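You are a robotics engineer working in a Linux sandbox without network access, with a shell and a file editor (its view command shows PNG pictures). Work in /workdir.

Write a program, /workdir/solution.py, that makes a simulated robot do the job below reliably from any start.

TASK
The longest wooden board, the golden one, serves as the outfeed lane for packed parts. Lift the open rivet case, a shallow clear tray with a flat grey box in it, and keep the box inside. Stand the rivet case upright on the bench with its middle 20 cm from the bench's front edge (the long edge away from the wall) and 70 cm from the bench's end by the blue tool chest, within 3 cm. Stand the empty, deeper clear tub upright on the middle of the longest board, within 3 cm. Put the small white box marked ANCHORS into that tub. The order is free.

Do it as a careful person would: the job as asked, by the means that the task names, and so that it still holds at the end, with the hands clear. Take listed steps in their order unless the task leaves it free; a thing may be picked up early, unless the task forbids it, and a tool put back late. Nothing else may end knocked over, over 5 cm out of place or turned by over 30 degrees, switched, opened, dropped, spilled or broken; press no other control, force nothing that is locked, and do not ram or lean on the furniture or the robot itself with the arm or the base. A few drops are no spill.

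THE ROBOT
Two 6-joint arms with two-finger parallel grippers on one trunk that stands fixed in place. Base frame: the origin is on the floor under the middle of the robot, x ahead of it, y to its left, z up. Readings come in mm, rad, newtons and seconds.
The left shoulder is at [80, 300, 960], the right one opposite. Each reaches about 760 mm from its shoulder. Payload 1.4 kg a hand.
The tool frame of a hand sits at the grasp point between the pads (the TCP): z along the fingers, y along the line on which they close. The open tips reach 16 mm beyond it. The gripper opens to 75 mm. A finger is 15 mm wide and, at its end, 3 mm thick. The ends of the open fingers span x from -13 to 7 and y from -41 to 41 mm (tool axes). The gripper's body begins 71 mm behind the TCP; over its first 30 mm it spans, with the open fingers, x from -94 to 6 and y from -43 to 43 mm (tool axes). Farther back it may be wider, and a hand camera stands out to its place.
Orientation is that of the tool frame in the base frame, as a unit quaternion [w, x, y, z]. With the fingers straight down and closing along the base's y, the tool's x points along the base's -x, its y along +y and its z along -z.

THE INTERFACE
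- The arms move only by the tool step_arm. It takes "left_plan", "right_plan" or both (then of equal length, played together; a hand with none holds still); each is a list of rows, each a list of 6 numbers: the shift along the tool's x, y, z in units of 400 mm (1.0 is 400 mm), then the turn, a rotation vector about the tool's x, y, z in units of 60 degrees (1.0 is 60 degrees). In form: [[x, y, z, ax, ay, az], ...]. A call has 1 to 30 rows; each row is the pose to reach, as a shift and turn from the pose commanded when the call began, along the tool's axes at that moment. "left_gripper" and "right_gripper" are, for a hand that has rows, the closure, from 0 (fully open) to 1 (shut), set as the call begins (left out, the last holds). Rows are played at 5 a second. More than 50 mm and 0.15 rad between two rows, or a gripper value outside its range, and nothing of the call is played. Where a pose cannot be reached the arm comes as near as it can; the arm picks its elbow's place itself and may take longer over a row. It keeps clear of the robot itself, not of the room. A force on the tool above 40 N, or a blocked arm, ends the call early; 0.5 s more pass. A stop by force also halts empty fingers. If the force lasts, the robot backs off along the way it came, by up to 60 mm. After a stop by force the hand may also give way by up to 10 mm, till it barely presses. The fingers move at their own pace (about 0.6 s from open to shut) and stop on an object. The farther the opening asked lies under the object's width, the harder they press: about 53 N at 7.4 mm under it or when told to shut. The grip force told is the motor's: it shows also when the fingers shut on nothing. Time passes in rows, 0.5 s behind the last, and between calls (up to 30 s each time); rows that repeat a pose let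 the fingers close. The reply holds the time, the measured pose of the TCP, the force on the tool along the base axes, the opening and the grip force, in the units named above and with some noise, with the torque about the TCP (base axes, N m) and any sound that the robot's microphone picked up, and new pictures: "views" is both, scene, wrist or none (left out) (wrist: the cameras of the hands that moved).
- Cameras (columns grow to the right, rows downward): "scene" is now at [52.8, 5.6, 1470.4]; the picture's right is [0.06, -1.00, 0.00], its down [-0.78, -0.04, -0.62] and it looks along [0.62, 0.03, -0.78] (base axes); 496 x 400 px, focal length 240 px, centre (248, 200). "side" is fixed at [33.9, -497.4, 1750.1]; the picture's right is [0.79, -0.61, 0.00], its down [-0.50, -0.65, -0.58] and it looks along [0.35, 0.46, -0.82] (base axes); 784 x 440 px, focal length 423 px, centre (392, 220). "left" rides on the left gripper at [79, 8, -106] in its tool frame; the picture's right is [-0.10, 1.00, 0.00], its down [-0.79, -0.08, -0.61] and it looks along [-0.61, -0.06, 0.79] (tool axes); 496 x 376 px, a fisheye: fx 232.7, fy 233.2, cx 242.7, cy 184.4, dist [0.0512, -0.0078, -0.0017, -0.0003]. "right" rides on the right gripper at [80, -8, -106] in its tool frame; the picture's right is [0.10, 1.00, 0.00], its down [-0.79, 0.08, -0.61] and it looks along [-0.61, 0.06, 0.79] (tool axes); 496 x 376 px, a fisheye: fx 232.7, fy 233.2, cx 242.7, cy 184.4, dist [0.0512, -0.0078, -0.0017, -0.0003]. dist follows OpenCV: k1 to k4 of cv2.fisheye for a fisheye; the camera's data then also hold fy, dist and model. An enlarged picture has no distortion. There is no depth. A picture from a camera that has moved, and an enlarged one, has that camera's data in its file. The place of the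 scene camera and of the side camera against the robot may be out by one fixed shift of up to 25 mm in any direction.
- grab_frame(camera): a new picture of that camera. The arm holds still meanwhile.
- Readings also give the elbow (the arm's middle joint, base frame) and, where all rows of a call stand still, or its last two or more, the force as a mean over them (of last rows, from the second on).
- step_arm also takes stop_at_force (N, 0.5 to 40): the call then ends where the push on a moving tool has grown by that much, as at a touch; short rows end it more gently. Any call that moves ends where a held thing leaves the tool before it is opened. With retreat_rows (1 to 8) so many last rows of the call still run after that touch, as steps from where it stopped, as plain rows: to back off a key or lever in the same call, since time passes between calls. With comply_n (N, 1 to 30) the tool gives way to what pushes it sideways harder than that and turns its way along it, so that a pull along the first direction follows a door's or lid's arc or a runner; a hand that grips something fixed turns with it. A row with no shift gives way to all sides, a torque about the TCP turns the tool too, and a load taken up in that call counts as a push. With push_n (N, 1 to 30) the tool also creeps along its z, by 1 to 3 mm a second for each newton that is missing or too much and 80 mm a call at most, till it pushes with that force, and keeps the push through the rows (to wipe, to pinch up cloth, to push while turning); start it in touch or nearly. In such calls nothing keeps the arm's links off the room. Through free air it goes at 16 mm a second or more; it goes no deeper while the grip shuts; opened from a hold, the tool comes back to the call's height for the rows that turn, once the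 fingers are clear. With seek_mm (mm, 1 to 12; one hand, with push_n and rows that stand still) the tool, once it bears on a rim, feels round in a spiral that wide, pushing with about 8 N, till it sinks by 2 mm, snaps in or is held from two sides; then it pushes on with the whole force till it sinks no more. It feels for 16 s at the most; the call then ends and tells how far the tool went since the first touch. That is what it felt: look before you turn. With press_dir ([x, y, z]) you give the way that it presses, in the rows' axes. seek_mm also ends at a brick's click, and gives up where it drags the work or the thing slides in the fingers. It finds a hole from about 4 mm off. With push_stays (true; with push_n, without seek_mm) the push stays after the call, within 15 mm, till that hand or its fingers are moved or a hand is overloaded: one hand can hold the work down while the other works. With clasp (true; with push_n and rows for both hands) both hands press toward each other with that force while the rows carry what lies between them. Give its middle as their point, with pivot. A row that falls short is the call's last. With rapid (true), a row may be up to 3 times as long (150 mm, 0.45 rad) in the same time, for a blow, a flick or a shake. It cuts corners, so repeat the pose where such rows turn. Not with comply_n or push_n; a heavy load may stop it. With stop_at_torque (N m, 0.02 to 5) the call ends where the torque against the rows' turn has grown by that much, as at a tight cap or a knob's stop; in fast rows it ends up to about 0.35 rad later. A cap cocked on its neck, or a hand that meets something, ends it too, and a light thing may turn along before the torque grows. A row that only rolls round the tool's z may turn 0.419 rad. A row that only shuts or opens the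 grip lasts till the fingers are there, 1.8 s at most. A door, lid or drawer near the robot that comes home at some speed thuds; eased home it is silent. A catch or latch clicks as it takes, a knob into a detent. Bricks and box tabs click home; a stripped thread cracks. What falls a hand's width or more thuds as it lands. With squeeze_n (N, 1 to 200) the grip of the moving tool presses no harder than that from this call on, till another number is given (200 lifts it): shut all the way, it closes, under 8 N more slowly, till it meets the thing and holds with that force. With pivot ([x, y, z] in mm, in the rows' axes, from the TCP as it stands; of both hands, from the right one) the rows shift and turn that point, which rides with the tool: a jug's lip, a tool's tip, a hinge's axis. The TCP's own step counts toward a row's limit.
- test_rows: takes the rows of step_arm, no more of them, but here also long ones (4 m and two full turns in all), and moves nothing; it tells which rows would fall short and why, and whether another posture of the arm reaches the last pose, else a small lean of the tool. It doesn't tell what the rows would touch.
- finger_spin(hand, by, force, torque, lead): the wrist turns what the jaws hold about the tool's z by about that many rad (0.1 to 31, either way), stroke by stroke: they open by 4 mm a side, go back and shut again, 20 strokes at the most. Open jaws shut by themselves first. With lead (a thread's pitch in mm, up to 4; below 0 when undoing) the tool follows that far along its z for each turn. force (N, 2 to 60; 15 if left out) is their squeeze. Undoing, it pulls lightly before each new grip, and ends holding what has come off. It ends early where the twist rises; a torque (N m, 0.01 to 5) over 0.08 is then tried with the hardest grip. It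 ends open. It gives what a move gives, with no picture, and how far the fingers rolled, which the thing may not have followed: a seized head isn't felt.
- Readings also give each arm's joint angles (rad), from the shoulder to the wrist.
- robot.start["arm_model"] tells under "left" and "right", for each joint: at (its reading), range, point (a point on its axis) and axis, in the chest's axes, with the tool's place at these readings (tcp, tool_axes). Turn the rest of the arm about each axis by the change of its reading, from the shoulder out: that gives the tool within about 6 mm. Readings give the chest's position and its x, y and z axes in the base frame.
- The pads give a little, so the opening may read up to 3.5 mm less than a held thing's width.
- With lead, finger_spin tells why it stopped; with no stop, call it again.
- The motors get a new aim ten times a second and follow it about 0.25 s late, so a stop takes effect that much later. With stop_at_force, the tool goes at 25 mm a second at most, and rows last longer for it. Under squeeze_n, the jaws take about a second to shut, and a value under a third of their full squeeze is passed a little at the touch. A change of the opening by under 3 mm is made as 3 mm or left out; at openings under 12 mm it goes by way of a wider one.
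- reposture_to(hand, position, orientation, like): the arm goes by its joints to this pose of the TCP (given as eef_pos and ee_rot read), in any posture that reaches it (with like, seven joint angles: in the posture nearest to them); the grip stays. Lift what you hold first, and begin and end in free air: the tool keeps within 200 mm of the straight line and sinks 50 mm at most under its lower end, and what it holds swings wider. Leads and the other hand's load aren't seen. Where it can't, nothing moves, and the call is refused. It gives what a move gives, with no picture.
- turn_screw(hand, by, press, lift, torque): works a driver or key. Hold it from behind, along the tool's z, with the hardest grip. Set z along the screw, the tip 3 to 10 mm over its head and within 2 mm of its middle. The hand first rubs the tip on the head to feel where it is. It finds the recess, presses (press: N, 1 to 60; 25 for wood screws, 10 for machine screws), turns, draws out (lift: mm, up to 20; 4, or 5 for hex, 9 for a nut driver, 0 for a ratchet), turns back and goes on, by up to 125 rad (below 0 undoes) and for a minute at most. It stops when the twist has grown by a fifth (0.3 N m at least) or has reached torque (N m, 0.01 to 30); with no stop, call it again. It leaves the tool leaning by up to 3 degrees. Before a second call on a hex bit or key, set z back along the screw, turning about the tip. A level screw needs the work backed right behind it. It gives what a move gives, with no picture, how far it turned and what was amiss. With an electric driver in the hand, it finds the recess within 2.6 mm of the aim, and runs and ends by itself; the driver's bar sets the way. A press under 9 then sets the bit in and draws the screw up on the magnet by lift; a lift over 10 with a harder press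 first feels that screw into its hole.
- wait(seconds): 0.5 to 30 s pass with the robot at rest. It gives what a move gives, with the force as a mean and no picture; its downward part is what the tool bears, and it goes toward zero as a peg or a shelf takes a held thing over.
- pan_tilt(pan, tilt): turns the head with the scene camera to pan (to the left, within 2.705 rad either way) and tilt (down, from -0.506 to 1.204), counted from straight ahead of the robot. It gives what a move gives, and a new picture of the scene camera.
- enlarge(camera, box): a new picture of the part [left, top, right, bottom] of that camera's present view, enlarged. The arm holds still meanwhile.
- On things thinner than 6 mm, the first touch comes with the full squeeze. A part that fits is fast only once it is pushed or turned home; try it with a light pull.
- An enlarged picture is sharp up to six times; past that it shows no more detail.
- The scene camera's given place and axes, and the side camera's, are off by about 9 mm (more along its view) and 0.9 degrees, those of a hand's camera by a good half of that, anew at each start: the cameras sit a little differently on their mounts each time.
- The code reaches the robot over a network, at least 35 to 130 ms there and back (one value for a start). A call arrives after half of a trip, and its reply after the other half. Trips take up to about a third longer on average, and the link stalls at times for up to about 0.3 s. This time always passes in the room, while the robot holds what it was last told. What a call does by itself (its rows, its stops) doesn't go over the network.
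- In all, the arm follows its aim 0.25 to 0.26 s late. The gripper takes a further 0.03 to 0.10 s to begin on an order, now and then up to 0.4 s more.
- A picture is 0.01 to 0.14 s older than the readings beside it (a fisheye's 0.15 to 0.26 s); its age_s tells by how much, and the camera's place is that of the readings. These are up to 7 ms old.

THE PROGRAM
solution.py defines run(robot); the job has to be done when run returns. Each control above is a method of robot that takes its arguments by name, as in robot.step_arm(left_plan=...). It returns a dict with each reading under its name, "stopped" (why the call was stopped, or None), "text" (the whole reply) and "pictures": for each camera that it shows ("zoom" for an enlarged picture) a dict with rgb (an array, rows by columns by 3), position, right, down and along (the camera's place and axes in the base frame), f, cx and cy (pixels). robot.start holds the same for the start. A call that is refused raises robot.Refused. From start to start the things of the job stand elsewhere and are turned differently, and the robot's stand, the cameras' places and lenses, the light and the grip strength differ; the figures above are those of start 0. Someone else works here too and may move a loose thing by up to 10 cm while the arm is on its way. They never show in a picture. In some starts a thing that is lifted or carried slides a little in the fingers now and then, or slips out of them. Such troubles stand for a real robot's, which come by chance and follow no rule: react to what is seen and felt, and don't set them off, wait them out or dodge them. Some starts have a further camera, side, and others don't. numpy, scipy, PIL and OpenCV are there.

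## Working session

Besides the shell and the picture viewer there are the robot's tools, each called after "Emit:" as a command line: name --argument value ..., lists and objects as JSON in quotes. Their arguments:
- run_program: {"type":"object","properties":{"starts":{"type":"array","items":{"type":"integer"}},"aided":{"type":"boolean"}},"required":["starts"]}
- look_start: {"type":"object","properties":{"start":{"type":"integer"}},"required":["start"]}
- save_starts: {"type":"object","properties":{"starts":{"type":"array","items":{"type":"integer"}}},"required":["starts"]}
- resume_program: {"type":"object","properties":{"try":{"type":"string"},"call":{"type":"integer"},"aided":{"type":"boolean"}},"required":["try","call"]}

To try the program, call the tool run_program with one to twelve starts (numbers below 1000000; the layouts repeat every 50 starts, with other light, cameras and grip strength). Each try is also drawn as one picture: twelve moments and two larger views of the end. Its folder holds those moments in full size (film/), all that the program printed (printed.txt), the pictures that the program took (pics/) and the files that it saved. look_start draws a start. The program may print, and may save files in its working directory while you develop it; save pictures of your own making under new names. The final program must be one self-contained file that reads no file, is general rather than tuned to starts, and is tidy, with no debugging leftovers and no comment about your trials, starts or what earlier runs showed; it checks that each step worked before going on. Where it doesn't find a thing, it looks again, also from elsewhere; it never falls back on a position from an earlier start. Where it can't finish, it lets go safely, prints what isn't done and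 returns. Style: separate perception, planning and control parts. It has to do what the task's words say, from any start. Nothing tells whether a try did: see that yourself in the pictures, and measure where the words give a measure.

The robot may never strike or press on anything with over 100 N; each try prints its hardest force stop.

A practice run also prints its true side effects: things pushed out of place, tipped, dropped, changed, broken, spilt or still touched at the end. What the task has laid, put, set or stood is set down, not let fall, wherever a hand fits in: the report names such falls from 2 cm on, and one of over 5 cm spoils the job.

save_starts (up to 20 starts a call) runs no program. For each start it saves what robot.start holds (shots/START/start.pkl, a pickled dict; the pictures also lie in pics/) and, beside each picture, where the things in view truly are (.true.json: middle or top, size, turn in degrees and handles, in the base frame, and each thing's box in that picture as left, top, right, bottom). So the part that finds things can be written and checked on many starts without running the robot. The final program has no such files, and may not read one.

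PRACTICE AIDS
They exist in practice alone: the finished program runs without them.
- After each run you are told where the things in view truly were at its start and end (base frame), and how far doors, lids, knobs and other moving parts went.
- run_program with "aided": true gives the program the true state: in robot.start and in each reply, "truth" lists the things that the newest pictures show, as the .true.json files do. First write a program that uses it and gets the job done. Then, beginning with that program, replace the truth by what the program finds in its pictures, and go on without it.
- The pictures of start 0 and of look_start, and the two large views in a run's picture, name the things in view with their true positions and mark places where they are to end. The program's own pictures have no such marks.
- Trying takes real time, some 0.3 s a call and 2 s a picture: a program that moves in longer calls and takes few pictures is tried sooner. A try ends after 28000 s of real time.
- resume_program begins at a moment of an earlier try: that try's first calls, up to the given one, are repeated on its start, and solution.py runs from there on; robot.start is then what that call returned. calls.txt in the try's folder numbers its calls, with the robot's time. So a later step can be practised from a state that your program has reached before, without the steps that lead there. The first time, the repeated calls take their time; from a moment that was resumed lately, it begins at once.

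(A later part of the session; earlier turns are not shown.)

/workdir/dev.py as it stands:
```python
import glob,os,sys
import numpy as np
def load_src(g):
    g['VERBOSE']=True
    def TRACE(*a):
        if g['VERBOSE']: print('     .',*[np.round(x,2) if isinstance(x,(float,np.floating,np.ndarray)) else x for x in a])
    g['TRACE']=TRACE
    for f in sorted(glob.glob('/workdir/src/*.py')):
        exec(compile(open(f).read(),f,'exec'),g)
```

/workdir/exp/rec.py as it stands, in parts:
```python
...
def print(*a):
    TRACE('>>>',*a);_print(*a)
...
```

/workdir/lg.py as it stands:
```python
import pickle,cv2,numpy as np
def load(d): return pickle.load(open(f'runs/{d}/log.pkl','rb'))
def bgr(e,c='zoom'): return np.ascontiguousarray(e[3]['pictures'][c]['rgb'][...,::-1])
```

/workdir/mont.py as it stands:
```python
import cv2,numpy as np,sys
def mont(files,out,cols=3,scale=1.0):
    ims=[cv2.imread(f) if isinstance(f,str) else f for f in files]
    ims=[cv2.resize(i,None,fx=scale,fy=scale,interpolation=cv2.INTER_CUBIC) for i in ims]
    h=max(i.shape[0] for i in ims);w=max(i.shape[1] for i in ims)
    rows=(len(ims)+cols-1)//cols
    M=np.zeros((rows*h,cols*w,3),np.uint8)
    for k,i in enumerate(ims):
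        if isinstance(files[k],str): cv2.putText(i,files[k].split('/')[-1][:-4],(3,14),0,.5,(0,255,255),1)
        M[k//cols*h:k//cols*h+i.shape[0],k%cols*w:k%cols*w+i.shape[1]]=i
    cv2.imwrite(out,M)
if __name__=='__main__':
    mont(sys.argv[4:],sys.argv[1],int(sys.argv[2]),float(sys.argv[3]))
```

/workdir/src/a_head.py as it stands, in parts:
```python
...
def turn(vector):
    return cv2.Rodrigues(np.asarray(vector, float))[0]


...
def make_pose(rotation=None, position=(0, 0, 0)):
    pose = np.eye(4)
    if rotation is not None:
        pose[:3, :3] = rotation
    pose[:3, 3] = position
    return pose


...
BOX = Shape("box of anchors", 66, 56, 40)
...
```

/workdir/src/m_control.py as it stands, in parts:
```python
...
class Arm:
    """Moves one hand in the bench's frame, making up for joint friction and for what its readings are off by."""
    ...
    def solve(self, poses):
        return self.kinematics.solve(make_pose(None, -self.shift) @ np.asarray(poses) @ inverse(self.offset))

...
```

```bash
cd /workdir && ls runs/005_start0 runs/005_start0/film && cat runs/005_start0/printed.txt && cat runs/005_start0/trace.txt | cut -c1-150
```

```text
runs/005_start0:
calls.txt
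film
film.png
log.pkl
pics
printed.txt
solution.py
trace.txt

runs/005_start0/film:
00_0s.png
01_28s.png
02_62s.png
03_97s.png
04_135s.png
05_176s.png
06_248s.png
07_307s.png
08_358s.png
09_386s.png
10_414s.png
11_427s.png
riv l t45 w70 c1.3 [516.0, 209.0]
tub r t45 w4 c3.3 [521.0, -31.0]
box r t48 w66 c4.4 [524.0, -30.0]
While moving the box of anchors: the tub has been moved.
tub r t48 w4 c4.2 [521.0, -31.0]
While moving the tub: the tub has been moved.
tub r t48 w4 c5.1 [521.0, -31.0]
While moving the tub: the tub has been moved.
tub r t48 w4 c6.0 [521.0, -31.0]
While moving the tub: the tub has been moved.
tub r t60 w4 c5.2 [521.0, -31.0]
box r t48 w66 c5.3 [516.0, -28.0]
Not in place: tub, box of anchors.
  19   thing box of anchors 40 1.0 0.61
  19   thing rivet case 25 0.97 0.28
  19   thing tub 52 0.95 -0.03
  19   content box of rivets 0.33 0.5
  19   lid 0.99 [-2.79 -0.2   0.    0.    0.   -0.  ]
  22   locate 0 332
  22   look [-18.96  -0.65   3.39  -0.6   -3.01   1.1 ]
  26   locate 0 252
  26   look [-21.99  -0.76   2.82  -3.62  -2.44   3.57]
  27   >>> riv l t45 w70 c1.3 [516.0, 209.0]
  31   locate 0 115
  31   look [-6.28 -7.81  2.48 -2.06  1.08 -0.11]
  31   sight 1.0 0.69 [0.15 0.19 0.   0.   0.   0.25]
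  34   locate 0 38
  34   look [-0.79 -0.43  0.31  0.08 -0.22 -0.16]
  34   sight 1.0 0.67 [ 0.15 -0.07  0.    0.    0.   -0.11]
  37   settled [-1.3  -0.09 -1.  ]
  38   lower [-1.02  1.27 -3.22]
  39   grip 69.1 [-0.83  0.59 -2.91]
  41   locate 0 25
  41   look [ 1.58  2.06 -0.28 -0.05  0.11  0.26]
  41   in hand 1.0 0.59 [ 2.36  0.09  0.34 -0.    1.13 -0.11]
  44   locate 0 106
  44   look [ 4.09  0.72  2.36  2.59 -1.87  0.23]
  44   in hand 0.98 0.56 [-0.71  0.11 -1.06 -0.1  -0.97 -0.  ]
  46   settled [-2.44  1.21 -3.2 ]
  48   lower [1.52 1.72 3.13]
  59   thing box of anchors 40 1.0 0.61
  59   thing rivet case 25 0.99 0.26
  59   thing tub 52 0.95 -0.03
  59   content box of rivets 0.33 0.34
  59   lid 0.97 [-1.53 -0.89  0.    0.    0.    0.  ]
  59   >>> tub r t45 w4 c3.3 [521.0, -31.0]
  63   locate 0 217
  63   look [-3.08  6.35  4.13  2.2  -0.97  0.73]
  63   sight 0.96 1.0 [ 0.71 -0.05  0.    0.    0.   -0.15]
  66   locate 0 113
  66   look [ 0.5  -0.56  0.07 -0.17  0.15 -0.08]
  66   sight 0.99 0.89 [-0.07  0.01  0.    0.    0.    0.01]
  67   settled [-0.07 -1.05 -0.94]
  68   lower [-0.12 -0.85 -1.07]
  69   grip 2.2 [-0.41 -0.98 -2.36]
  71   locate 0 99
  71   look [ 1.07 -1.69 -0.29 -0.16  0.05 -0.39]
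  71   in hand 0.99 0.55 [-0.09 -0.26 -0.81  0.12 -1.92 -0.66]
  74   locate 0 65
  74   look [ 5.    5.04 -2.51 -3.42 -0.87  0.01]
  74   in hand 1.0 0.43 [ 0.17  0.33 -0.45 -0.13 -0.05  0.32]
  77   settled [-0.67  1.53 -4.65]
  79   lower [ 2.64 -0.1   3.09]
  91   thing tub 52 1.0 0.05
  91   thing box of anchors 40 1.0 0.61
  91   thing rivet case 25 0.98 0.26
  91   content box of rivets 0.34 0.34
  91   lid 0.99 [-1.65 -0.83  0.    0.    0.    0.  ]
  91   >>> box r t48 w66 c4.4 [524.0, -30.0]
  95   locate 0 125
  95   look [-5.3   2.25  0.29  2.35 -0.34  0.2 ]
  95   sight 1.0 0.8 [0.15 0.32 0.   0.   0.   0.03]
  98   locate 0 100
  98   look [-0.1   0.25 -0.19 -0.14  0.05  0.06]
  98   sight 1.0 0.79 [ 0.04 -0.1   0.    0.    0.   -0.24]
  99   settled [-0.86  0.46 -0.11]
 100   lower [-0.92 -1.32 -2.98]
 101   grip 65.5 [-1.2  -1.16 -3.41]
 103   locate 0 70
 103   look [ 2.19 -1.19 -0.3  -0.1  -0.07 -0.15]
 103   in hand 0.98 0.56 [ 0.52  0.19 -1.45 -0.03  0.11 -0.02]
 106   locate 0 52
 106   look [ 3.36 -1.34 -0.92 -2.51 -0.15 -0.16]
 106   in hand 0.0 0.0 [0. 0. 0. 0. 0. 0.]
 107   >>> While moving the box of anchors: the tub has been moved.
 110   lower [ 5.68  0.09 15.44]
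 122   thing rivet case 25 1.0 0.25
 122   thing box of anchors 40 0.99 0.61
 122   thing tub 52 0.97 -0.05
 122   content box of rivets 0.33 0.31
 122   lid 0.97 [-1.61 -0.86  0.    0.    0.   -0.  ]
 122   >>> tub r t48 w4 c4.2 [521.0, -31.0]
 126   locate 0 35
 126   look [ 1.04 -3.12 -0.45 -0.19 -0.03  0.07]
 126   >>> While moving the tub: the tub has been moved.
 137   thing box of anchors 40 1.0 0.61
 137   thing rivet case 25 0.99 0.24
 137   thing tub 52 0.94 -0.05
 137   content box of rivets 0.33 0.31
 137   lid 0.97 [-1.62 -0.88  0.    0.    0.   -0.  ]
 137   >>> tub r t48 w4 c5.1 [521.0, -31.0]
 141   locate 0 37
 141   look [ 0.01  1.19 -1.02  0.03  0.33  0.01]
 141   >>> While moving the tub: the tub has been moved.
 152   thing box of anchors 40 1.0 0.61
 152   thing rivet case 25 0.98 0.25
 152   thing tub 52 0.95 -0.05
 152   content box of rivets 0.33 0.31
 152   lid 0.97 [-1.67 -0.84  0.    0.    0.   -0.  ]
 152   >>> tub r t48 w4 c6.0 [521.0, -31.0]
 156   locate 0 36
 156   look [-0.22 -1.03  1.06  0.06 -0.34 -0.12]
 156   >>> While moving the tub: the tub has been moved.
 167   thing box of anchors 40 1.0 0.61
 167   thing rivet case 25 0.99 0.24
 167   thing tub 52 0.94 -0.04
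 167   content box of rivets 0.33 0.31
 167   lid 0.97 [-1.7  -0.89  0.    0.    0.    0.  ]
 167   >>> tub r t60 w4 c5.2 [521.0, -31.0]
 171   locate 0 0
 171   locate 8.0 0
 171   locate -8.0 0
 171   look [0. 0. 0. 0. 0. 0.]
 171   sight 1.0 0.47 [0.31 4.39 0.   0.   0.   0.07]
 174   locate 0 0
 174   locate 8.0 0
 174   locate -8.0 0
 174   look [0. 0. 0. 0. 0. 0.]
 174   sight 0.91 0.47 [-0.91 -1.07  0.    0.    0.    0.48]
 174   settled [ 0.29  0.93 -2.27]
 175   lower [-0.94 -1.28 -2.47]
 176   grip 2.2 [-0.65 -1.   -2.37]
 178   locate 0 0
 178   locate 8.0 0
 178   locate -8.0 0
 178   look [0. 0. 0. 0. 0. 0.]
 178   in hand 0.58 0.29 [ 1.29  0.4  -3.1  -0.03 -0.1   0.14]
 181   locate 0 0
 181   locate 8.0 0
 181   locate -8.0 0
 181   look [0. 0. 0. 0. 0. 0.]
 181   in hand 1.0 0.41 [ 1.61  0.27  5.09 -0.01 -6.85  0.01]
 183   settled [-1.19 -0.35 -0.55]
 184   lower [-0.69 -0.75  0.24]
 196   thing tub 52 1.0 -0.1
 196   thing box of anchors 40 1.0 0.61
 196   thing rivet case 25 0.99 0.25
 196   content box of rivets 0.33 0.31
 196   lid 0.98 [-1.61 -0.96  0.    0.    0.   -0.  ]
 196   >>> box r t48 w66 c5.3 [516.0, -28.0]
 200   locate 0 130
 200   look [-4.59  5.77  1.67  2.75 -0.5   0.39]
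 200   sight 0.98 0.8 [ 0.25  0.14  0.    0.    0.   -0.28]
 203   locate 0 109
 203   look [-1.34  0.68 -0.02  0.01  0.05  0.02]
 203   sight 1.0 0.81 [0.09 0.04 0.   0.   0.   0.28]
 203   settled [-0.5   1.22  0.4 ]
 204   lower [-2.22 -0.87 -6.24]
 205   grip 65.5 [-2.3  -0.82 -6.24]
 207   locate 0 71
 207   look [ 2.35 -1.14 -0.04 -0.17 -0.15 -0.04]
 207   in hand 1.0 0.53 [ 1.05  0.28 -1.75  0.05  0.15 -0.17]
 210   locate 0 0
 210   locate 8.0 0
 210   locate -8.0 0
 210   look [0. 0. 0. 0. 0. 0.]
 210   in hand 0.0 0.0 [0. 0. 0. 0. 0. 0.]
 214   settled [-1.9   0.51 -4.27]
 215   lower [-1.11 -0.42 -1.  ]
 227   thing rivet case 25 0.98 0.22
 227   content box of rivets 0.33 0.29
 227   lid 0.97 [-1.46 -0.93  0.    0.    0.   -0.  ]
 238   thing rivet case 25 0.99 0.24
 238   content box of rivets 0.33 0.32
 238   lid 0.94 [-1.5 -0.7  0.   0.   0.  -0. ]
 250   thing rivet case 25 0.98 0.22
 250   content box of rivets 0.34 0.29
 250   lid 0.97 [-1.76 -0.7   0.    0.    0.   -0.  ]
 250   >>> Not in place: tub, box of anchors.
```

View /workdir/runs/005_start0/film.png

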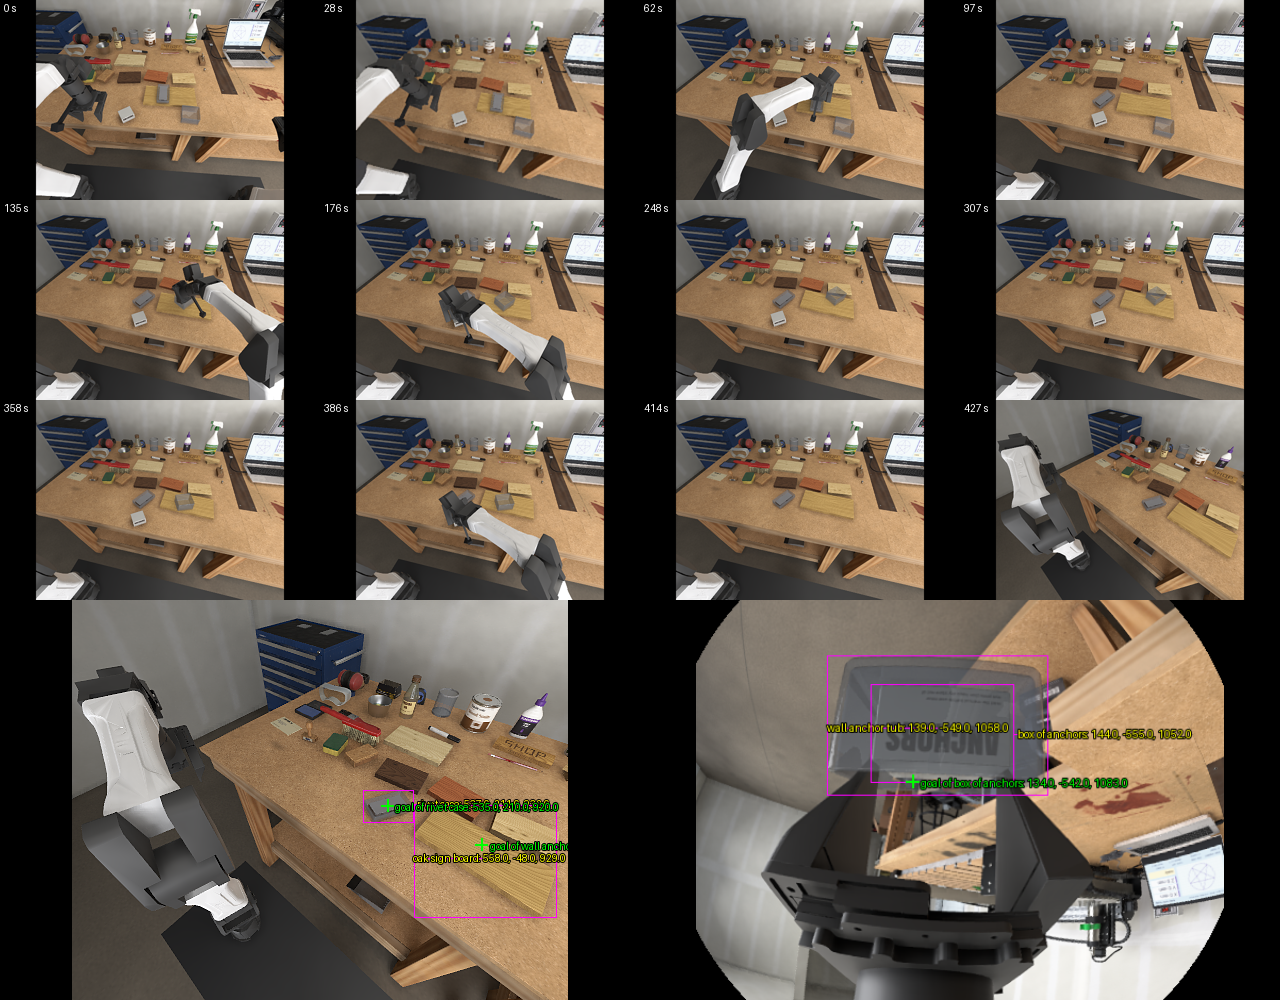

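```bash
cd /workdir && cat > tl.py <<'EOF'
import lg,sys,numpy as np
L=lg.load(sys.argv[1]);n=-1;last={}
for e in L:
    if e[0].startswith('note'):
        if e[0]=='note:move': print('   MOVE',e[1]['name'],e[1]['side'])
        elif e[0] in('note:grip','note:released'): print('  ',n,e[0])
        continue
    n+=1
    for t in e[2].get('truth') or []:
        v=np.r_[t['centre'],t['yaw'],t.get('tilt',0)]
        if t['name'] in last and np.abs(v-last[t['name']]).max()>2:
            print(n,e[0],'t=%.0f'%e[2]['time_s'],t['name'],np.round(v).tolist())
            last[t['name']]=v
        last.setdefault(t['name'],v)
EOF
python3 tl.py 005_start0; sed -n 95,116p runs/005_start0/calls.txt | cut -c1-200
```

```text
95 172.8 s enlarge
96 175.1 s step_arm
97 176.2 s pan_tilt
98 176.3 s enlarge
99 177.8 s step_arm
100 180.2 s step_arm
101 182.0 s step_arm
102 183.6 s step_arm
103 183.7 s enlarge
104 185.2 s pan_tilt
105 190.7 s step_arm
106 190.7 s enlarge
107 192.1 s pan_tilt
108 198.7 s step_arm
109 200.2 s step_arm
110 202.0 s step_arm
111 203.8 s step_arm
112 206.0 s step_arm
113 207.8 s step_arm
114 214.4 s step_arm
115 218.2 s step_arm
116 219.3 s pan_tiltTraceback (most recent call last):
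  File "/workdir/tl.py", line 10, in <module>
    v=np.r_[t['centre'],t['yaw'],t.get('tilt',0)]
            ~^^^^^^^^^^
KeyError: 'centre'
```

```bash
cd /workdir && sed -i "s/    for t in e\[2\].get('truth') or \[\]:/    for t in e[2].get('truth') or []:\n        if 'centre' not in t: continue/" tl.py && python3 tl.py 005_start0; python3 - <<'EOF'
import lg
L=lg.load('005_start0')
print([ (t['name'],list(t.keys())) for t in L[0][2]['truth']])
EOF
```

```text
[('rivet case', ['name', 'centre', 'size', 'yaw', 'tilt', 'foot_top_z']), ('bench wing top', ['name', 'top', 'size', 'yaw']), ('wall anchor tub', ['name', 'centre', 'size', 'yaw', 'tilt', 'foot_top_z']), ('oak sign board', ['name', 'centre', 'size', 'yaw', 'tilt', 'foot_top_z']), ('box of anchors', ['name', 'centre', 'size', 'yaw', 'tilt', 'foot_top_z']), ('box of rivets', ['name', 'centre', 'size', 'yaw', 'tilt', 'foot_top_z']), ('walnut blank', ['name', 'centre', 'size', 'yaw', 'tilt', 'foot_top_z']), ('sanding block', ['name', 'centre', 'size', 'yaw', 'tilt', 'foot_top_z']), ('sponge', ['name', 'centre', 'corners', 'top_z'])]Traceback (most recent call last):
  File "/workdir/tl.py", line 11, in <module>
    v=np.r_[t['centre'],t['yaw'],t.get('tilt',0)]
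                        ~^^^^^^^
KeyError: 'yaw'
```

```bash
cd /workdir && sed -i "s/if 'centre' not in t: continue/if 'centre' not in t or 'yaw' not in t: continue/" tl.py && python3 tl.py 005_start0; echo; python3 tl.py 005_start15
```

```text
   MOVE rivet case left
   39 note:grip
40 step_arm t=72 rivet case [538.0, 13.0, 956.0, -90.0, 2.0]
40 step_arm t=72 box of rivets [537.0, 12.0, 955.0, -90.0, 2.0]
43 step_arm t=77 rivet case [534.0, 218.0, 952.0, -119.0, 3.0]
43 step_arm t=77 box of rivets [534.0, 217.0, 952.0, -119.0, 3.0]
46 step_arm t=80 rivet case [532.0, 213.0, 953.0, -120.0, 2.0]
46 step_arm t=80 box of rivets [532.0, 213.0, 953.0, -120.0, 2.0]
47 step_arm t=82 rivet case [536.0, 212.0, 934.0, -120.0, 1.0]
47 step_arm t=82 box of rivets [535.0, 212.0, 933.0, -120.0, 1.0]
   49 note:released
   MOVE tub right
   69 note:grip
70 step_arm t=127 wall anchor tub [405.0, -135.0, 976.0, -94.0, 1.0]
73 step_arm t=133 wall anchor tub [546.0, -27.0, 977.0, -40.0, 4.0]
76 step_arm t=136 wall anchor tub [540.0, -31.0, 968.0, -40.0, 2.0]
78 step_arm t=139 wall anchor tub [541.0, -29.0, 964.0, -40.0, 1.0]
   80 note:released
   MOVE box of anchors right
   101 note:grip
102 step_arm t=184 box of anchors [389.0, 189.0, 944.0, -54.0, 1.0]
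105 step_arm t=191 wall anchor tub [599.0, -91.0, 964.0, -42.0, 0.0]
105 step_arm t=191 oak sign board [558.0, -48.0, 929.0, -94.0, 0.0]
105 step_arm t=191 box of anchors [546.0, -33.0, 1002.0, -42.0, 1.0]
108 step_arm t=199 box of anchors [404.0, 173.0, 942.0, -54.0, 3.0]
109 step_arm t=200 box of anchors [391.0, 196.0, 943.0, -55.0, 4.0]
110 step_arm t=202 box of anchors [393.0, 198.0, 941.0, -56.0, 1.0]
   111 note:released
   MOVE tub right
   126 note:released
   MOVE tub right
   141 note:released
   MOVE tub right
   156 note:released
   MOVE tub right
   176 note:grip
177 step_arm t=333 wall anchor tub [596.0, -91.0, 971.0, -42.0, 1.0]
180 step_arm t=338 wall anchor tub [532.0, -27.0, 970.0, -70.0, 5.0]
183 step_arm t=341 wall anchor tub [534.0, -27.0, 980.0, -70.0, 1.0]
184 step_arm t=342 wall anchor tub [535.0, -27.0, 966.0, -70.0, 2.0]
   185 note:released
   MOVE box of anchors right
   205 note:grip
206 step_arm t=384 box of anchors [391.0, 194.0, 944.0, -56.0, 2.0]
209 step_arm t=391 box of anchors [532.0, -32.0, 1014.0, -70.0, 1.0]
212 step_arm t=394 box of anchors [534.0, -29.0, 1022.0, -70.0, 1.0]
215 step_arm t=399 box of anchors [535.0, -29.0, 972.0, -70.0, 1.0]
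216 step_arm t=401 box of anchors [536.0, -29.0, 962.0, -70.0, 0.0]
   216 note:released
217 step_arm t=403 wall anchor tub [532.0, -31.0, 986.0, -69.0, 2.0]
217 step_arm t=403 box of anchors [531.0, -32.0, 984.0, -70.0, 2.0]
218 step_arm t=405 wall anchor tub [496.0, -44.0, 1025.0, -69.0, 2.0]
218 step_arm t=405 box of anchors [495.0, -45.0, 1023.0, -70.0, 2.0]
219 step_arm t=411 wall anchor tub [175.0, -551.0, 1062.0, -149.0, 19.0]
219 step_arm t=411 box of anchors [180.0, -557.0, 1057.0, -149.0, 19.0]
220 step_arm t=413 wall anchor tub [140.0, -549.0, 1058.0, -154.0, 21.0]
220 step_arm t=413 box of anchors [145.0, -555.0, 1053.0, -154.0, 21.0]

   MOVE rivet case right
   39 note:grip
40 step_arm t=76 rivet case [587.0, -142.0, 958.0, -90.0, 1.0]
40 step_arm t=76 box of rivets [586.0, -142.0, 957.0, -90.0, 1.0]
43 step_arm t=81 rivet case [577.0, 60.0, 944.0, -50.0, 5.0]
43 step_arm t=81 box of rivets [577.0, 60.0, 944.0, -50.0, 5.0]
46 step_arm t=85 rivet case [573.0, 63.0, 942.0, -50.0, 5.0]
46 step_arm t=85 box of rivets [572.0, 63.0, 942.0, -50.0, 5.0]
48 step_arm t=88 rivet case [573.0, 66.0, 949.0, -49.0, 4.0]
48 step_arm t=88 box of rivets [572.0, 66.0, 948.0, -50.0, 4.0]
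49 step_arm t=90 rivet case [577.0, 68.0, 935.0, -49.0, 2.0]
49 step_arm t=90 box of rivets [576.0, 68.0, 934.0, -49.0, 2.0]
51 step_arm t=93 rivet case [576.0, 67.0, 932.0, -49.0, 0.0]
   51 note:released
   MOVE tub right
   71 note:grip
72 step_arm t=134 wall anchor tub [445.0, -228.0, 978.0, -155.0, 0.0]
75 step_arm t=138 wall anchor tub [589.0, -184.0, 977.0, -160.0, 1.0]
78 step_arm t=142 wall anchor tub [590.0, -181.0, 966.0, -162.0, 2.0]
   80 note:released
   MOVE box of anchors right
   101 note:grip
102 step_arm t=185 box of anchors [418.0, 22.0, 947.0, 80.0, 1.0]
105 step_arm t=193 box of anchors [578.0, -170.0, 1027.0, 21.0, 2.0]
106 step_arm t=194 box of anchors [584.0, -177.0, 1027.0, 19.0, 2.0]
109 step_arm t=198 box of anchors [585.0, -177.0, 1030.0, 19.0, 1.0]
111 step_arm t=202 box of anchors [585.0, -178.0, 974.0, 19.0, 1.0]
112 step_arm t=204 wall anchor tub [588.0, -178.0, 965.0, -162.0, 1.0]
112 step_arm t=204 box of anchors [583.0, -178.0, 962.0, 19.0, 1.0]
   112 note:released
113 step_arm t=206 wall anchor tub [584.0, -179.0, 989.0, -162.0, 2.0]
113 step_arm t=206 box of anchors [578.0, -179.0, 987.0, 19.0, 2.0]
114 step_arm t=208 wall anchor tub [548.0, -187.0, 1029.0, -162.0, 2.0]
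114 step_arm t=208 box of anchors [542.0, -187.0, 1027.0, 19.0, 2.0]
115 step_arm t=215 wall anchor tub [149.0, -555.0, 1054.0, 112.0, 18.0]
115 step_arm t=215 box of anchors [155.0, -562.0, 1049.0, -68.0, 18.0]
```

```bash
cd /workdir && cat > jl.py <<'EOF'
import dev,lg,sys
dev.load_src(globals())
np.set_printoptions(precision=1,suppress=True,linewidth=250,sign=' ')
class R: pass
L=lg.load(sys.argv[1]);r=R();r.start=L[0][2]
arms={s:Arm(r,s) for s in('left','right')}
n=0
lo,hi=int(sys.argv[2]),int(sys.argv[3])
for e in L[1:]:
    if e[0].startswith('note'):
        if e[0] in('note:grip','note:released','note:move') and lo<=n<=hi: print('   ',e[0],e[1].get('name',''))
        continue
    n+=1
    if e[0]!='step_arm': continue
    for s,a in arms.items():
        p=e[1].get(s+'_plan')
        if p is None: continue
        before=a.angles; m0=a.measured
        row=np.array(p[-1]);a.command=a.command@make_pose(turn(row[3:]*np.radians(60)),row[:3]*400)
        a.reply=e[2]
        ca=a.kinematics.solve([a.command])[0][0]
        if lo<=n<=hi: print(n,s[0],len(p),'moved',(a.measured-m0)[:3,3].round(),'cmd-meas',(a.command-a.measured)[:3,3],'dq',np.degrees(a.angles-before),'lag',np.round(np.degrees(ca-a.angles),2).tolist(),'F',np.round(e[2][s+'_wrist_force']).tolist())
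EOF
python3 jl.py 005_start0 27 116
```

```text
27 r 29 moved [-187. -268.   43.] cmd-meas [-0.9 -1.7  0.3] dq [-71.7  -8.   -1.8   2.4  -1.1  -3.9] lag [-0.59, 0.44, -0.47, 0.2, -0.52, -0.28] F [-0.0, 1.0, -1.0]
    note:move rivet case
28 l 30 moved [ 313. -506.   49.] cmd-meas [ 3.3 -2.1  0.8] dq [106.   30.7 -34.  -18.4  24.4  28.8] lag [0.09, 1.0, -1.46, 0.3, 0.44, 0.24] F [-2.0, 2.0, -2.0]
29 l 10 moved [  17.  -37. -101.] cmd-meas [ 0.   0.7 -4.9] dq [ 2.4 14.  -2.6  0.1  1.1  0.9] lag [-0.09, 0.27, 0.44, -0.13, -0.13, -0.1] F [-2.0, 1.0, 0.0]
32 l 8 moved [ 45.  13. -46.] cmd-meas [ 1.7 -0.4 -2. ] dq [-3.9  7.2 -1.3 -6.2 -0.6 -4.8] lag [-0.1, 0.12, 0.33, -0.73, -0.13, -0.26] F [-5.0, 4.0, -2.0]
35 l 3 moved [ 0. -2.  1.] cmd-meas [-1.6  0.1 -0.6] dq [ 0.1  0.  -0.1 -0.2  0.1  0.3] lag [0.14, -0.21, 0.43, 0.03, 0.24, 0.21] F [-1.0, 1.0, 0.0]
36 l 3 moved [-1.  2. -5.] cmd-meas [-1.7  1.1  1. ] dq [-0.1 -0.1  1.  -0.2 -0.1  0.1] lag [0.03, -0.15, -0.12, 0.61, 0.02, -0.19] F [1.0, -1.0, 1.0]
37 l 4 moved [-0. -2.  4.] cmd-meas [ 0.5 -0.4 -1.2] dq [ 0.2  0.1 -1.   0.6  0.2 -0.4] lag [0.05, 0.33, -0.3, 0.07, 0.13, -0.14] F [-5.0, 5.0, -3.0]
38 l 9 moved [  0.   1. -34.] cmd-meas [ 1.4  0.6  7.3] dq [-0.2 -0.8  9.1 -8.  -0.2  0.5] lag [-0.24, -0.91, 0.27, -0.45, -0.32, 0.07] F [4.0, -4.0, 1.0]
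39 l 5 moved [ 0. -1.  0.] cmd-meas [ 1.2  1.3  7. ] dq [ 0.  -0.1  0.1 -0.3 -0.1  0. ] lag [-0.24, -0.83, 0.13, -0.18, -0.18, 0.07] F [3.0, -3.0, 1.0]
    note:grip 
40 l 5 moved [-3. -0.  8.] cmd-meas [ 2.3 -1.8  3.7] dq [ 0.2  0.1 -2.4  3.1  0.1 -0.2] lag [-0.03, 0.4, -1.35, 0.45, -0.18, -0.27] F [-4.0, 5.0, -3.0]
43 l 15 moved [ -2. 207.  -6.] cmd-meas [ 3.6 -2.7  3.3] dq [-30.6 -22.8  37.1 -20.  -39.5 -46.6] lag [0.06, 0.09, -0.37, -0.65, -0.67, -0.17] F [2.0, -1.0, 1.0]
46 l 4 moved [-2. -4.  1.] cmd-meas [ 3.9 -2.   5.2] dq [-0.5  1.  -2.1  2.6 -2.5  1. ] lag [-0.11, 0.19, -0.98, -0.02, -0.83, 0.25] F [-5.0, -0.0, -2.0]
47 l 7 moved [  3.  -3. -20.] cmd-meas [-1.  -2.4 -5.7] dq [ 0.2  1.   3.8 -5.8 -0.5 -0.4] lag [0.15, 0.46, 0.58, -0.71, -0.42, 0.03] F [1.0, 1.0, 2.0]
48 l 4 moved [ 1.  2. -1.] cmd-meas [-1.2  0.8 -6.3] dq [-0.2 -0.1  0.4 -0.8  0.2  0.5] lag [-0.1, 0.59, 0.33, -0.17, -0.02, 0.14] F [-0.0, -0.0, 2.0]
49 l 5 moved [-0. -0. -2.] cmd-meas [-1.1  0.9 -4.6] dq [-0.1  0.1  0.3 -0.4 -0.2  0.1] lag [-0.02, 0.47, 0.06, 0.21, 0.21, 0.01] F [0.0, 0.0, 2.0]
    note:released 
50 l 8 moved [  1.   0.  30.] cmd-meas [ 0.  -0.2  9.4] dq [ 0.  -1.1 -5.5  6.9  0.2 -0. ] lag [-0.03, -1.01, -0.3, 0.31, -0.16, 0.04] F [1.0, -1.0, -2.0]
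51 l 6 moved [-34.  21.  40.] cmd-meas [-4.  -0.6  2.5] dq [-2.8 -8.6  1.7  7.5 -1.6 -2.2] lag [-0.08, -0.98, 0.72, 0.11, -0.52, -0.19] F [2.0, -1.0, -0.0]
52 l 29 moved [-335.  309.   82.] cmd-meas [-2.4 -1.2  3.3] dq [-70.7 -20.8  -4.5  39.   19.1  22.2] lag [-0.32, -0.59, -0.2, 0.3, 0.12, 0.06] F [1.0, -1.0, -2.0]
    note:move tub
60 r 30 moved [ 196.  432.   30.] cmd-meas [ 3.1  2.3  1.9] dq [107.5  -3.3   7.  -24.6  26.4  40.5] lag [0.09, 0.15, 0.04, -1.14, 0.22, -0.13] F [0.0, 1.0, 1.0]
61 r 10 moved [ 17.  32. -76.] cmd-meas [ 0.5 -0.3 -3.6] dq [ 2.4 13.3  0.3 -2.   0.9  0.7] lag [-0.14, 0.64, -0.17, 0.3, -0.1, 0.03] F [-1.0, -0.0, 2.0]
64 r 8 moved [ 42. -13. -43.] cmd-meas [ 1.2  0.6 -4.3] dq [-5.9  7.   1.6 -8.2 -2.1 -5.1] lag [-0.11, 0.71, -0.04, -0.26, -0.26, -0.32] F [-2.0, 1.0, 1.0]
67 r 3 moved [-0.  2.  0.] cmd-meas [-0.2  1.4  4.3] dq [ 0.2  0.1 -0.1 -0.  -0.1  0.2] lag [0.32, -0.75, 0.34, -0.62, 0.4, 0.16] F [0.0, -2.0, -2.0]
68 r 10 moved [  0.   0. -39.] cmd-meas [-0.1  1.3 -3.4] dq [ 0.1  1.2  7.7 -8.9  0.1 -0.3] lag [0.28, 0.4, 0.33, -0.59, 0.36, 0.16] F [1.0, 0.0, 1.0]
69 r 5 moved [-0. -0. -1.] cmd-meas [ 0.2  1.4 -2.1] dq [ 0.  -0.1  0.5 -0.6  0.   0.1] lag [0.26, 0.53, -0.2, -0.02, 0.33, 0.06] F [2.0, 2.0, 3.0]
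    note:grip 
70 r 8 moved [-1.  1. 31.] cmd-meas [ 0.8  2.5  9.3] dq [ 0.1 -1.3 -5.5  6.7 -0.2 -0.3] lag [0.28, -0.41, -1.3, 0.88, 0.19, 0.18] F [1.0, -1.0, -3.0]
73 r 23 moved [ 102.   93.    2.] cmd-meas [ 2.   0.3 -1.7] dq [ -6.8  30.8 -43.4   9.3 -38.8 -47.8] lag [-0.16, 0.34, -0.1, -0.36, -0.4, -0.43] F [-7.0, -3.0, -2.0]
76 r 4 moved [-6. -5. -5.] cmd-meas [  1.1   0.   11.5] dq [-1.2 -2.6  6.  -3.9 -3.4  0.9] lag [-0.17, -1.33, 0.34, -0.74, -0.35, 0.17] F [5.0, 3.0, 1.0]
77 r 4 moved [-1.  2.  2.] cmd-meas [  0.7   1.4  10.9] dq [ 0.2 -0.2  0.  -0.   0.  -0.2] lag [0.09, -1.26, 0.33, -0.82, -0.1, -0.3] F [2.0, 1.0, -1.0]
78 r 5 moved [ 2.  0. -6.] cmd-meas [ 0.9 -1.6  3.7] dq [-0.1 -0.9  3.6 -4.  -0.1  0.4] lag [-0.27, -0.59, 0.41, -0.44, -0.26, -0.08] F [5.0, 3.0, 2.0]
79 r 4 moved [ 2.  1. -1.] cmd-meas [-0.3 -2.5 -7.5] dq [ 0.   0.1  0.4 -0.9  0.  -0.1] lag [-0.09, 0.56, 0.27, 0.24, 0.28, -0.62] F [2.0, 1.0, 3.0]
80 r 5 moved [-0. -0. -1.] cmd-meas [-0.1 -2.3 -6.8] dq [ 0.1 -0.   0.2 -0.1  0.2 -0.1] lag [-0.16, 0.59, 0.11, 0.3, 0.06, -0.49] F [3.0, 2.0, 2.0]
    note:released 
81 r 9 moved [ 0. -0. 40.] cmd-meas [ 0.5  0.6 -4.2] dq [ -0.1   0.7 -10.1   9.2  -0.1   0.1] lag [0.07, 0.84, -0.72, 0.58, 0.07, -0.12] F [1.0, 0.0, 1.0]
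82 r 6 moved [-24. -29.  36.] cmd-meas [-2.6 -1.7  4. ] dq [-1.8 -7.7  3.4  4.9 -1.  -1.6] lag [-0.13, -0.26, -0.65, 1.2, -0.34, -0.25] F [5.0, 3.0, 2.0]
83 r 30 moved [-304. -514.   36.] cmd-meas [-2.5  2.4 -0.4] dq [-90.7 -36.2  27.3  21.8  17.2  12.2] lag [-0.22, -0.28, 0.19, 0.55, 0.13, 0.28] F [-0.0, -0.0, -1.0]
84 r 6 moved [-26.  -0.  -3.] cmd-meas [-1.4  2.5 -0.3] dq [-4.7 -1.   1.2  1.3  0.6  0.7] lag [0.1, -0.43, 0.35, 0.27, 0.33, 0.15] F [2.0, 0.0, 0.0]
    note:move box of anchors
92 r 30 moved [ 274.  576.   44.] cmd-meas [ 3.1  4.1 -0. ] dq [112.4  25.4 -22.6 -31.2  13.1  19.1] lag [0.12, 1.02, -1.15, -0.09, 0.13, 0.17] F [1.0, 2.0, 2.0]
93 r 16 moved [ -74.  139. -106.] cmd-meas [ 0.7  1.7 -2.7] dq [16.3 16.6 -3.9 -4.8  2.1  2.7] lag [-0.03, 0.68, -0.6, 0.2, -0.14, 0.24] F [-3.0, -6.0, -2.0]
96 r 7 moved [ 38.  19. -38.] cmd-meas [ 3.1 -0.7 -3.8] dq [ -2.5  12.4 -13.    2.6  -1.2  -2.3] lag [-0.42, 1.03, -1.27, 0.82, -0.52, -0.36] F [-3.0, -6.0, -2.0]
99 r 3 moved [ 1. -1.  0.] cmd-meas [ 4.3 -0.2 -3. ] dq [-0.1 -0.  -0.   0.   0.3  0.4] lag [-0.4, 0.91, -1.01, 0.28, -0.11, 0.11] F [-3.0, -5.0, -1.0]
100 r 9 moved [  1.  -2. -35.] cmd-meas [ 1.5  0.4  6.1] dq [-0.2 -0.3  8.1 -7.3 -0.3 -0.5] lag [-0.22, -0.69, 0.29, -0.58, -0.44, -0.12] F [3.0, 6.0, 1.0]
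101 r 5 moved [-0.  0. -0.] cmd-meas [ 1.8  0.4  6.6] dq [-0.1 -0.4  0.9 -0.8 -0.4  0. ] lag [-0.13, -0.32, -0.57, 0.19, -0.03, -0.15] F [3.0, 5.0, 2.0]
    note:grip 
102 r 5 moved [-4. -1.  4.] cmd-meas [ 1.7  4.   6. ] dq [ 0.3  0.7 -3.1  3.9 -0.3 -0.3] lag [-0.0, 0.19, -1.15, -0.11, -0.31, -0.23] F [-3.0, -6.0, -3.0]
105 r 24 moved [ 155. -220.   77.] cmd-meas [ 3.8  1.6  3.8] dq [-34.3  -4.3 -10.2  15.7 -33.8 -35.2] lag [-0.05, 0.74, -1.75, 0.22, -0.2, -0.2] F [-8.0, -2.0, -5.0]
108 r 30 moved [-140.  203.  -62.] cmd-meas [-1.   4.3 -2. ] dq [ 31.4  -1.7  19.1 -23.   30.2  33. ] lag [0.34, 0.67, -0.57, -0.21, 0.17, 0.34] F [-3.0, -8.0, -2.0]
109 r 5 moved [-13.  22.   0.] cmd-meas [-2.5  3.  -4.6] dq [ 3.   2.8 -4.5  1.7  3.3  2.4] lag [0.27, 0.76, -0.54, 0.33, -0.07, 0.96] F [-4.0, -7.0, -1.0]
110 r 6 moved [ 2.  3. -4.] cmd-meas [ -7.2  -0.4 -21.3] dq [ 0.2 -0.2  2.1 -3.3  0.6 -0. ] lag [0.12, 1.14, 1.44, -0.12, -1.36, 1.12] F [2.0, 4.0, 6.0]
111 r 5 moved [-2.  1. -6.] cmd-meas [ -5.2  -1.5 -14.8] dq [ 0.   0.6  0.1  0.1 -0.6  0.5] lag [0.11, 0.57, 1.38, -0.21, -0.71, 0.62] F [0.0, 1.0, 3.0]
    note:released 
112 r 8 moved [  1.   0.  33.] cmd-meas [-0.6  0.4 -4.4] dq [-0.   0.3 -7.9  7.4  0.2  0. ] lag [0.02, 0.58, -0.37, 0.4, -0.15, -0.01] F [-6.0, -10.0, -4.0]
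113 r 6 moved [-34. -24.  34.] cmd-meas [-3.8 -1.8  3.1] dq [  1.9 -10.    8.3   2.1   1.1   1.2] lag [0.35, -0.6, 0.1, 0.79, 0.47, 0.48] F [2.0, 6.0, 1.0]
114 r 30 moved [ -12. -658.   71.] cmd-meas [-0.8  4.   2.1] dq [-92.  -34.   20.1  25.6 -10.5 -15.9] lag [0.45, -0.16, -0.48, 0.93, -0.0, 0.31] F [1.0, 0.0, 0.0]
115 r 16 moved [-190.  -58.  -13.] cmd-meas [-0.9  2.6 -0.6] dq [-35.9  -8.2   6.9  11.   -3.7  -5.7] lag [-0.22, -0.31, 0.29, 0.34, -0.43, -0.14] F [2.0, -1.0, 1.0]
```

```bash
cd /workdir && cat > pm.py <<'EOF'
import lg,sys,cv2,numpy as np
from mont import mont
L=[e for e in lg.load(sys.argv[1]) if not e[0].startswith('note')]
ims=[]
for k in map(int,sys.argv[4:]):
    p=L[k][2]['pictures'];im=np.ascontiguousarray(list(p.values())[0]['rgb'][...,::-1])
    cv2.putText(im,str(k),(3,16),0,.6,(0,255,255),2);ims.append(im)
mont(ims,'view/pm.png',int(sys.argv[2]),float(sys.argv[3]))
EOF
python3 pm.py 005_start0 2 1.2 103 106 207 210
```

```text
(no output)
```

View /workdir/view/pm.png

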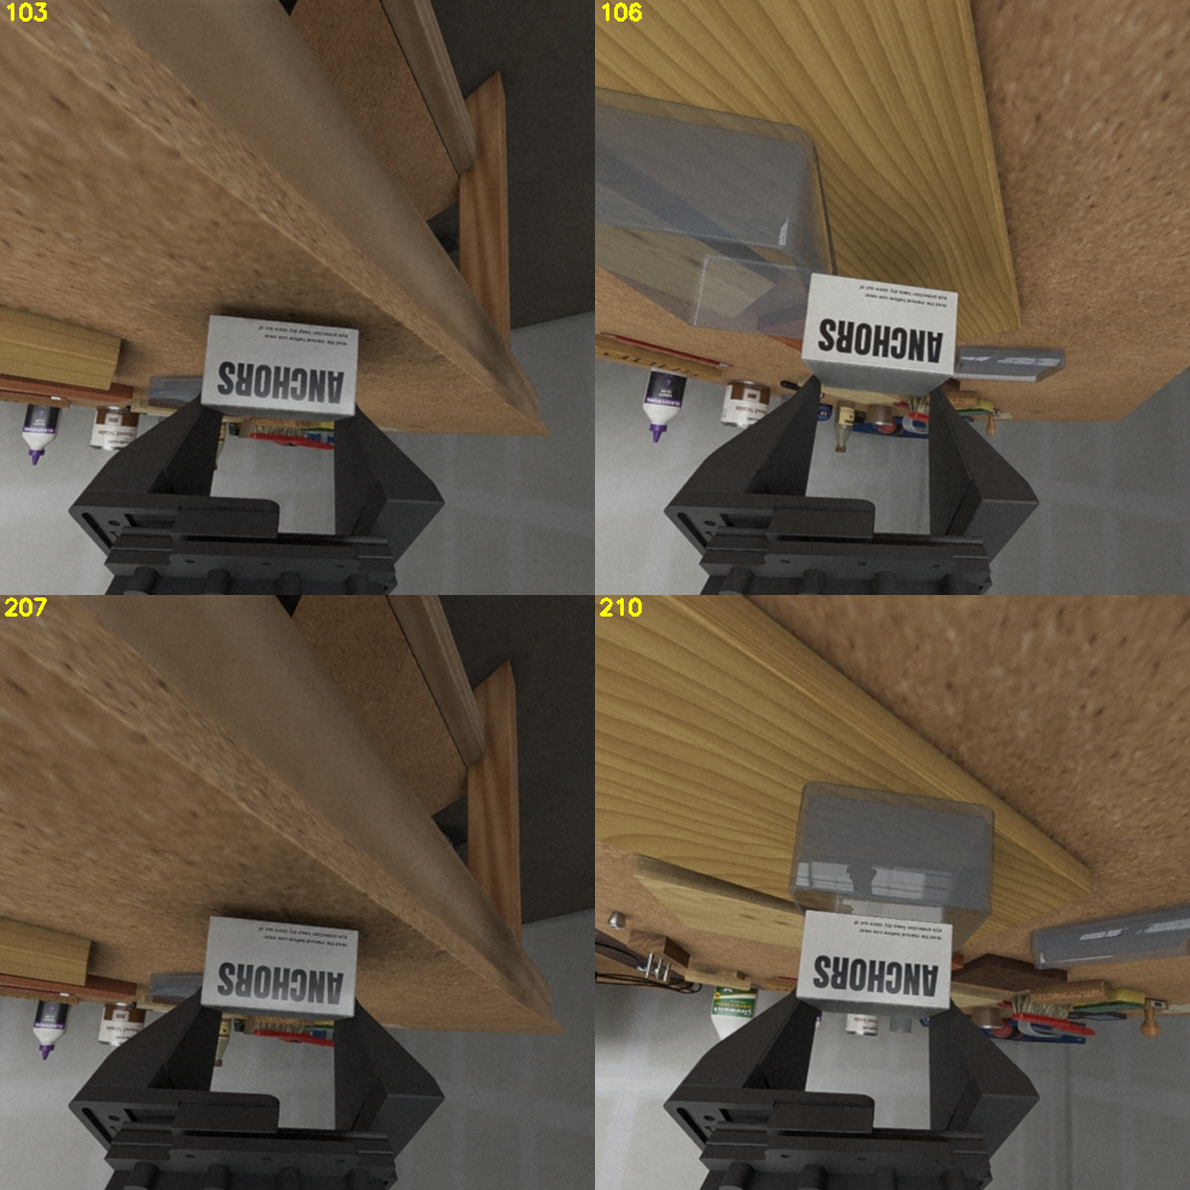

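```bash
cd /workdir && cat > t16.py <<'EOF'
import dev,lg,sys
dev.load_src(globals())
np.set_printoptions(precision=1,suppress=True,linewidth=250,sign=' ')
for run,lo,hi in (('005_start0',205,219),('005_start15',101,115)):
    L=lg.load(run);n=0
    for e in L[1:]:
        if e[0].startswith('note'):
            if e[0]=='note:move' and e[1]['name']==BOX.name: mv=e[1]
            continue
        n+=1
        if lo<=n<=hi and e[0]=='step_arm':
            print(n,{k:round(v,3) for k,v in e[1].items() if 'grip' in k},e[2]['right_grip_width'],e[2]['right_grasp_force'],e[2]['right_eef_pos'],e[2]['text'][-100:].replace('\n',' ') if 'sound' in e[2]['text'] else '')
    print('goal',mv['goal'][:3,3],'local',mv['local'][:3,3],np.degrees(np.arccos(-mv['local'][2,2])))
    print([ (p[:3,3]).round().tolist() for p in mv['path']])
EOF
python3 t16.py; python3 pm.py 005_start15 2 1.2 103 107 >/dev/null 2>&1; sed -n 100,116p runs/005_start15/calls.txt
```

```text
205 {'right_gripper': 1.0} 65.5 52.5 [398.5, 187.2, 943.5] 
206 {} 65.5 52.9 [394.7, 185.2, 947.8] 
209 {} 65.5 53.0 [535.3, -38.6, 1019.1] 
212 {} 65.5 53.5 [535.5, -34.0, 1026.9] 
213 {} 65.5 52.5 [537.7, -37.1, 1026.3] 
214 {} 65.5 52.9 [535.7, -35.3, 1024.8] 
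215 {} 65.5 52.4 [536.7, -35.9, 977.1] 
216 {'right_gripper': 0.067} 68.6 0.1 [538.5, -35.1, 979.5] 
217 {} 69.1 0.0 [534.8, -37.5, 1002.4] 
218 {} 69.1 0.1 [497.8, -48.6, 1041.1] 
219 {} 69.6 0.1 [192.7, -548.5, 1083.0] 
goal [516.5 -27.9 953.5] local [  0.    0.   35.9] 48.0
[[374.0, 197.0, 933.0], [384.0, 182.0, 933.0], [393.0, 167.0, 937.0], [402.0, 152.0, 951.0], [412.0, 137.0, 951.0], [421.0, 122.0, 951.0], [431.0, 107.0, 963.0], [440.0, 92.0, 977.0], [450.0, 77.0, 991.0], [459.0, 62.0, 1005.0], [469.0, 47.0, 1005.0], [478.0, 32.0, 1005.0], [488.0, 17.0, 1005.0], [497.0, 2.0, 1005.0], [507.0, -13.0, 1005.0], [516.0, -28.0, 1005.0]]
101 {'right_gripper': 1.0} 55.5 50.7 [421.7, 20.7, 954.6] 
102 {} 55.5 51.2 [418.9, 18.8, 962.2] 
105 {} 55.5 50.6 [580.4, -172.7, 1039.1] 
106 {} 55.5 50.5 [586.1, -179.4, 1038.1] 
109 {} 55.5 51.3 [586.7, -177.2, 1041.4] 
110 {} 55.5 51.1 [588.2, -179.7, 1040.8] 
111 {} 55.5 50.8 [586.3, -177.8, 986.3] 
112 {'right_gripper': 0.2} 59.7 0.0 [584.4, -178.7, 984.6] 
113 {} 59.7 0.2 [581.1, -180.5, 1009.0] 
114 {} 59.7 0.0 [544.8, -189.7, 1049.0] 
115 {} 59.7 0.0 [158.7, -549.2, 1079.0] 
goal [ 590.5 -169.7  951.6] local [  0.    0.   36.3] 45.0
[[422.0, 37.0, 931.0], [434.0, 23.0, 931.0], [445.0, 10.0, 931.0], [456.0, -4.0, 935.0], [467.0, -18.0, 949.0], [478.0, -32.0, 949.0], [490.0, -46.0, 955.0], [501.0, -59.0, 969.0], [512.0, -73.0, 983.0], [523.0, -87.0, 997.0], [534.0, -101.0, 1003.0], [546.0, -115.0, 1003.0], [557.0, -128.0, 1003.0], [568.0, -142.0, 1003.0], [579.0, -156.0, 1003.0], [590.0, -170.0, 1003.0]]
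100 181.5 s step_arm
101 183.3 s step_arm
102 185.0 s step_arm
103 185.1 s enlarge
104 186.5 s pan_tilt
105 193.2 s step_arm
106 194.4 s step_arm
107 194.5 s enlarge
108 196.2 s pan_tilt
109 197.6 s step_arm
110 198.8 s step_arm
111 202.1 s step_arm
112 204.3 s step_arm
113 206.5 s step_arm
114 208.4 s step_arm
115 215.0 s step_arm
116 215.8 s step_arm
```

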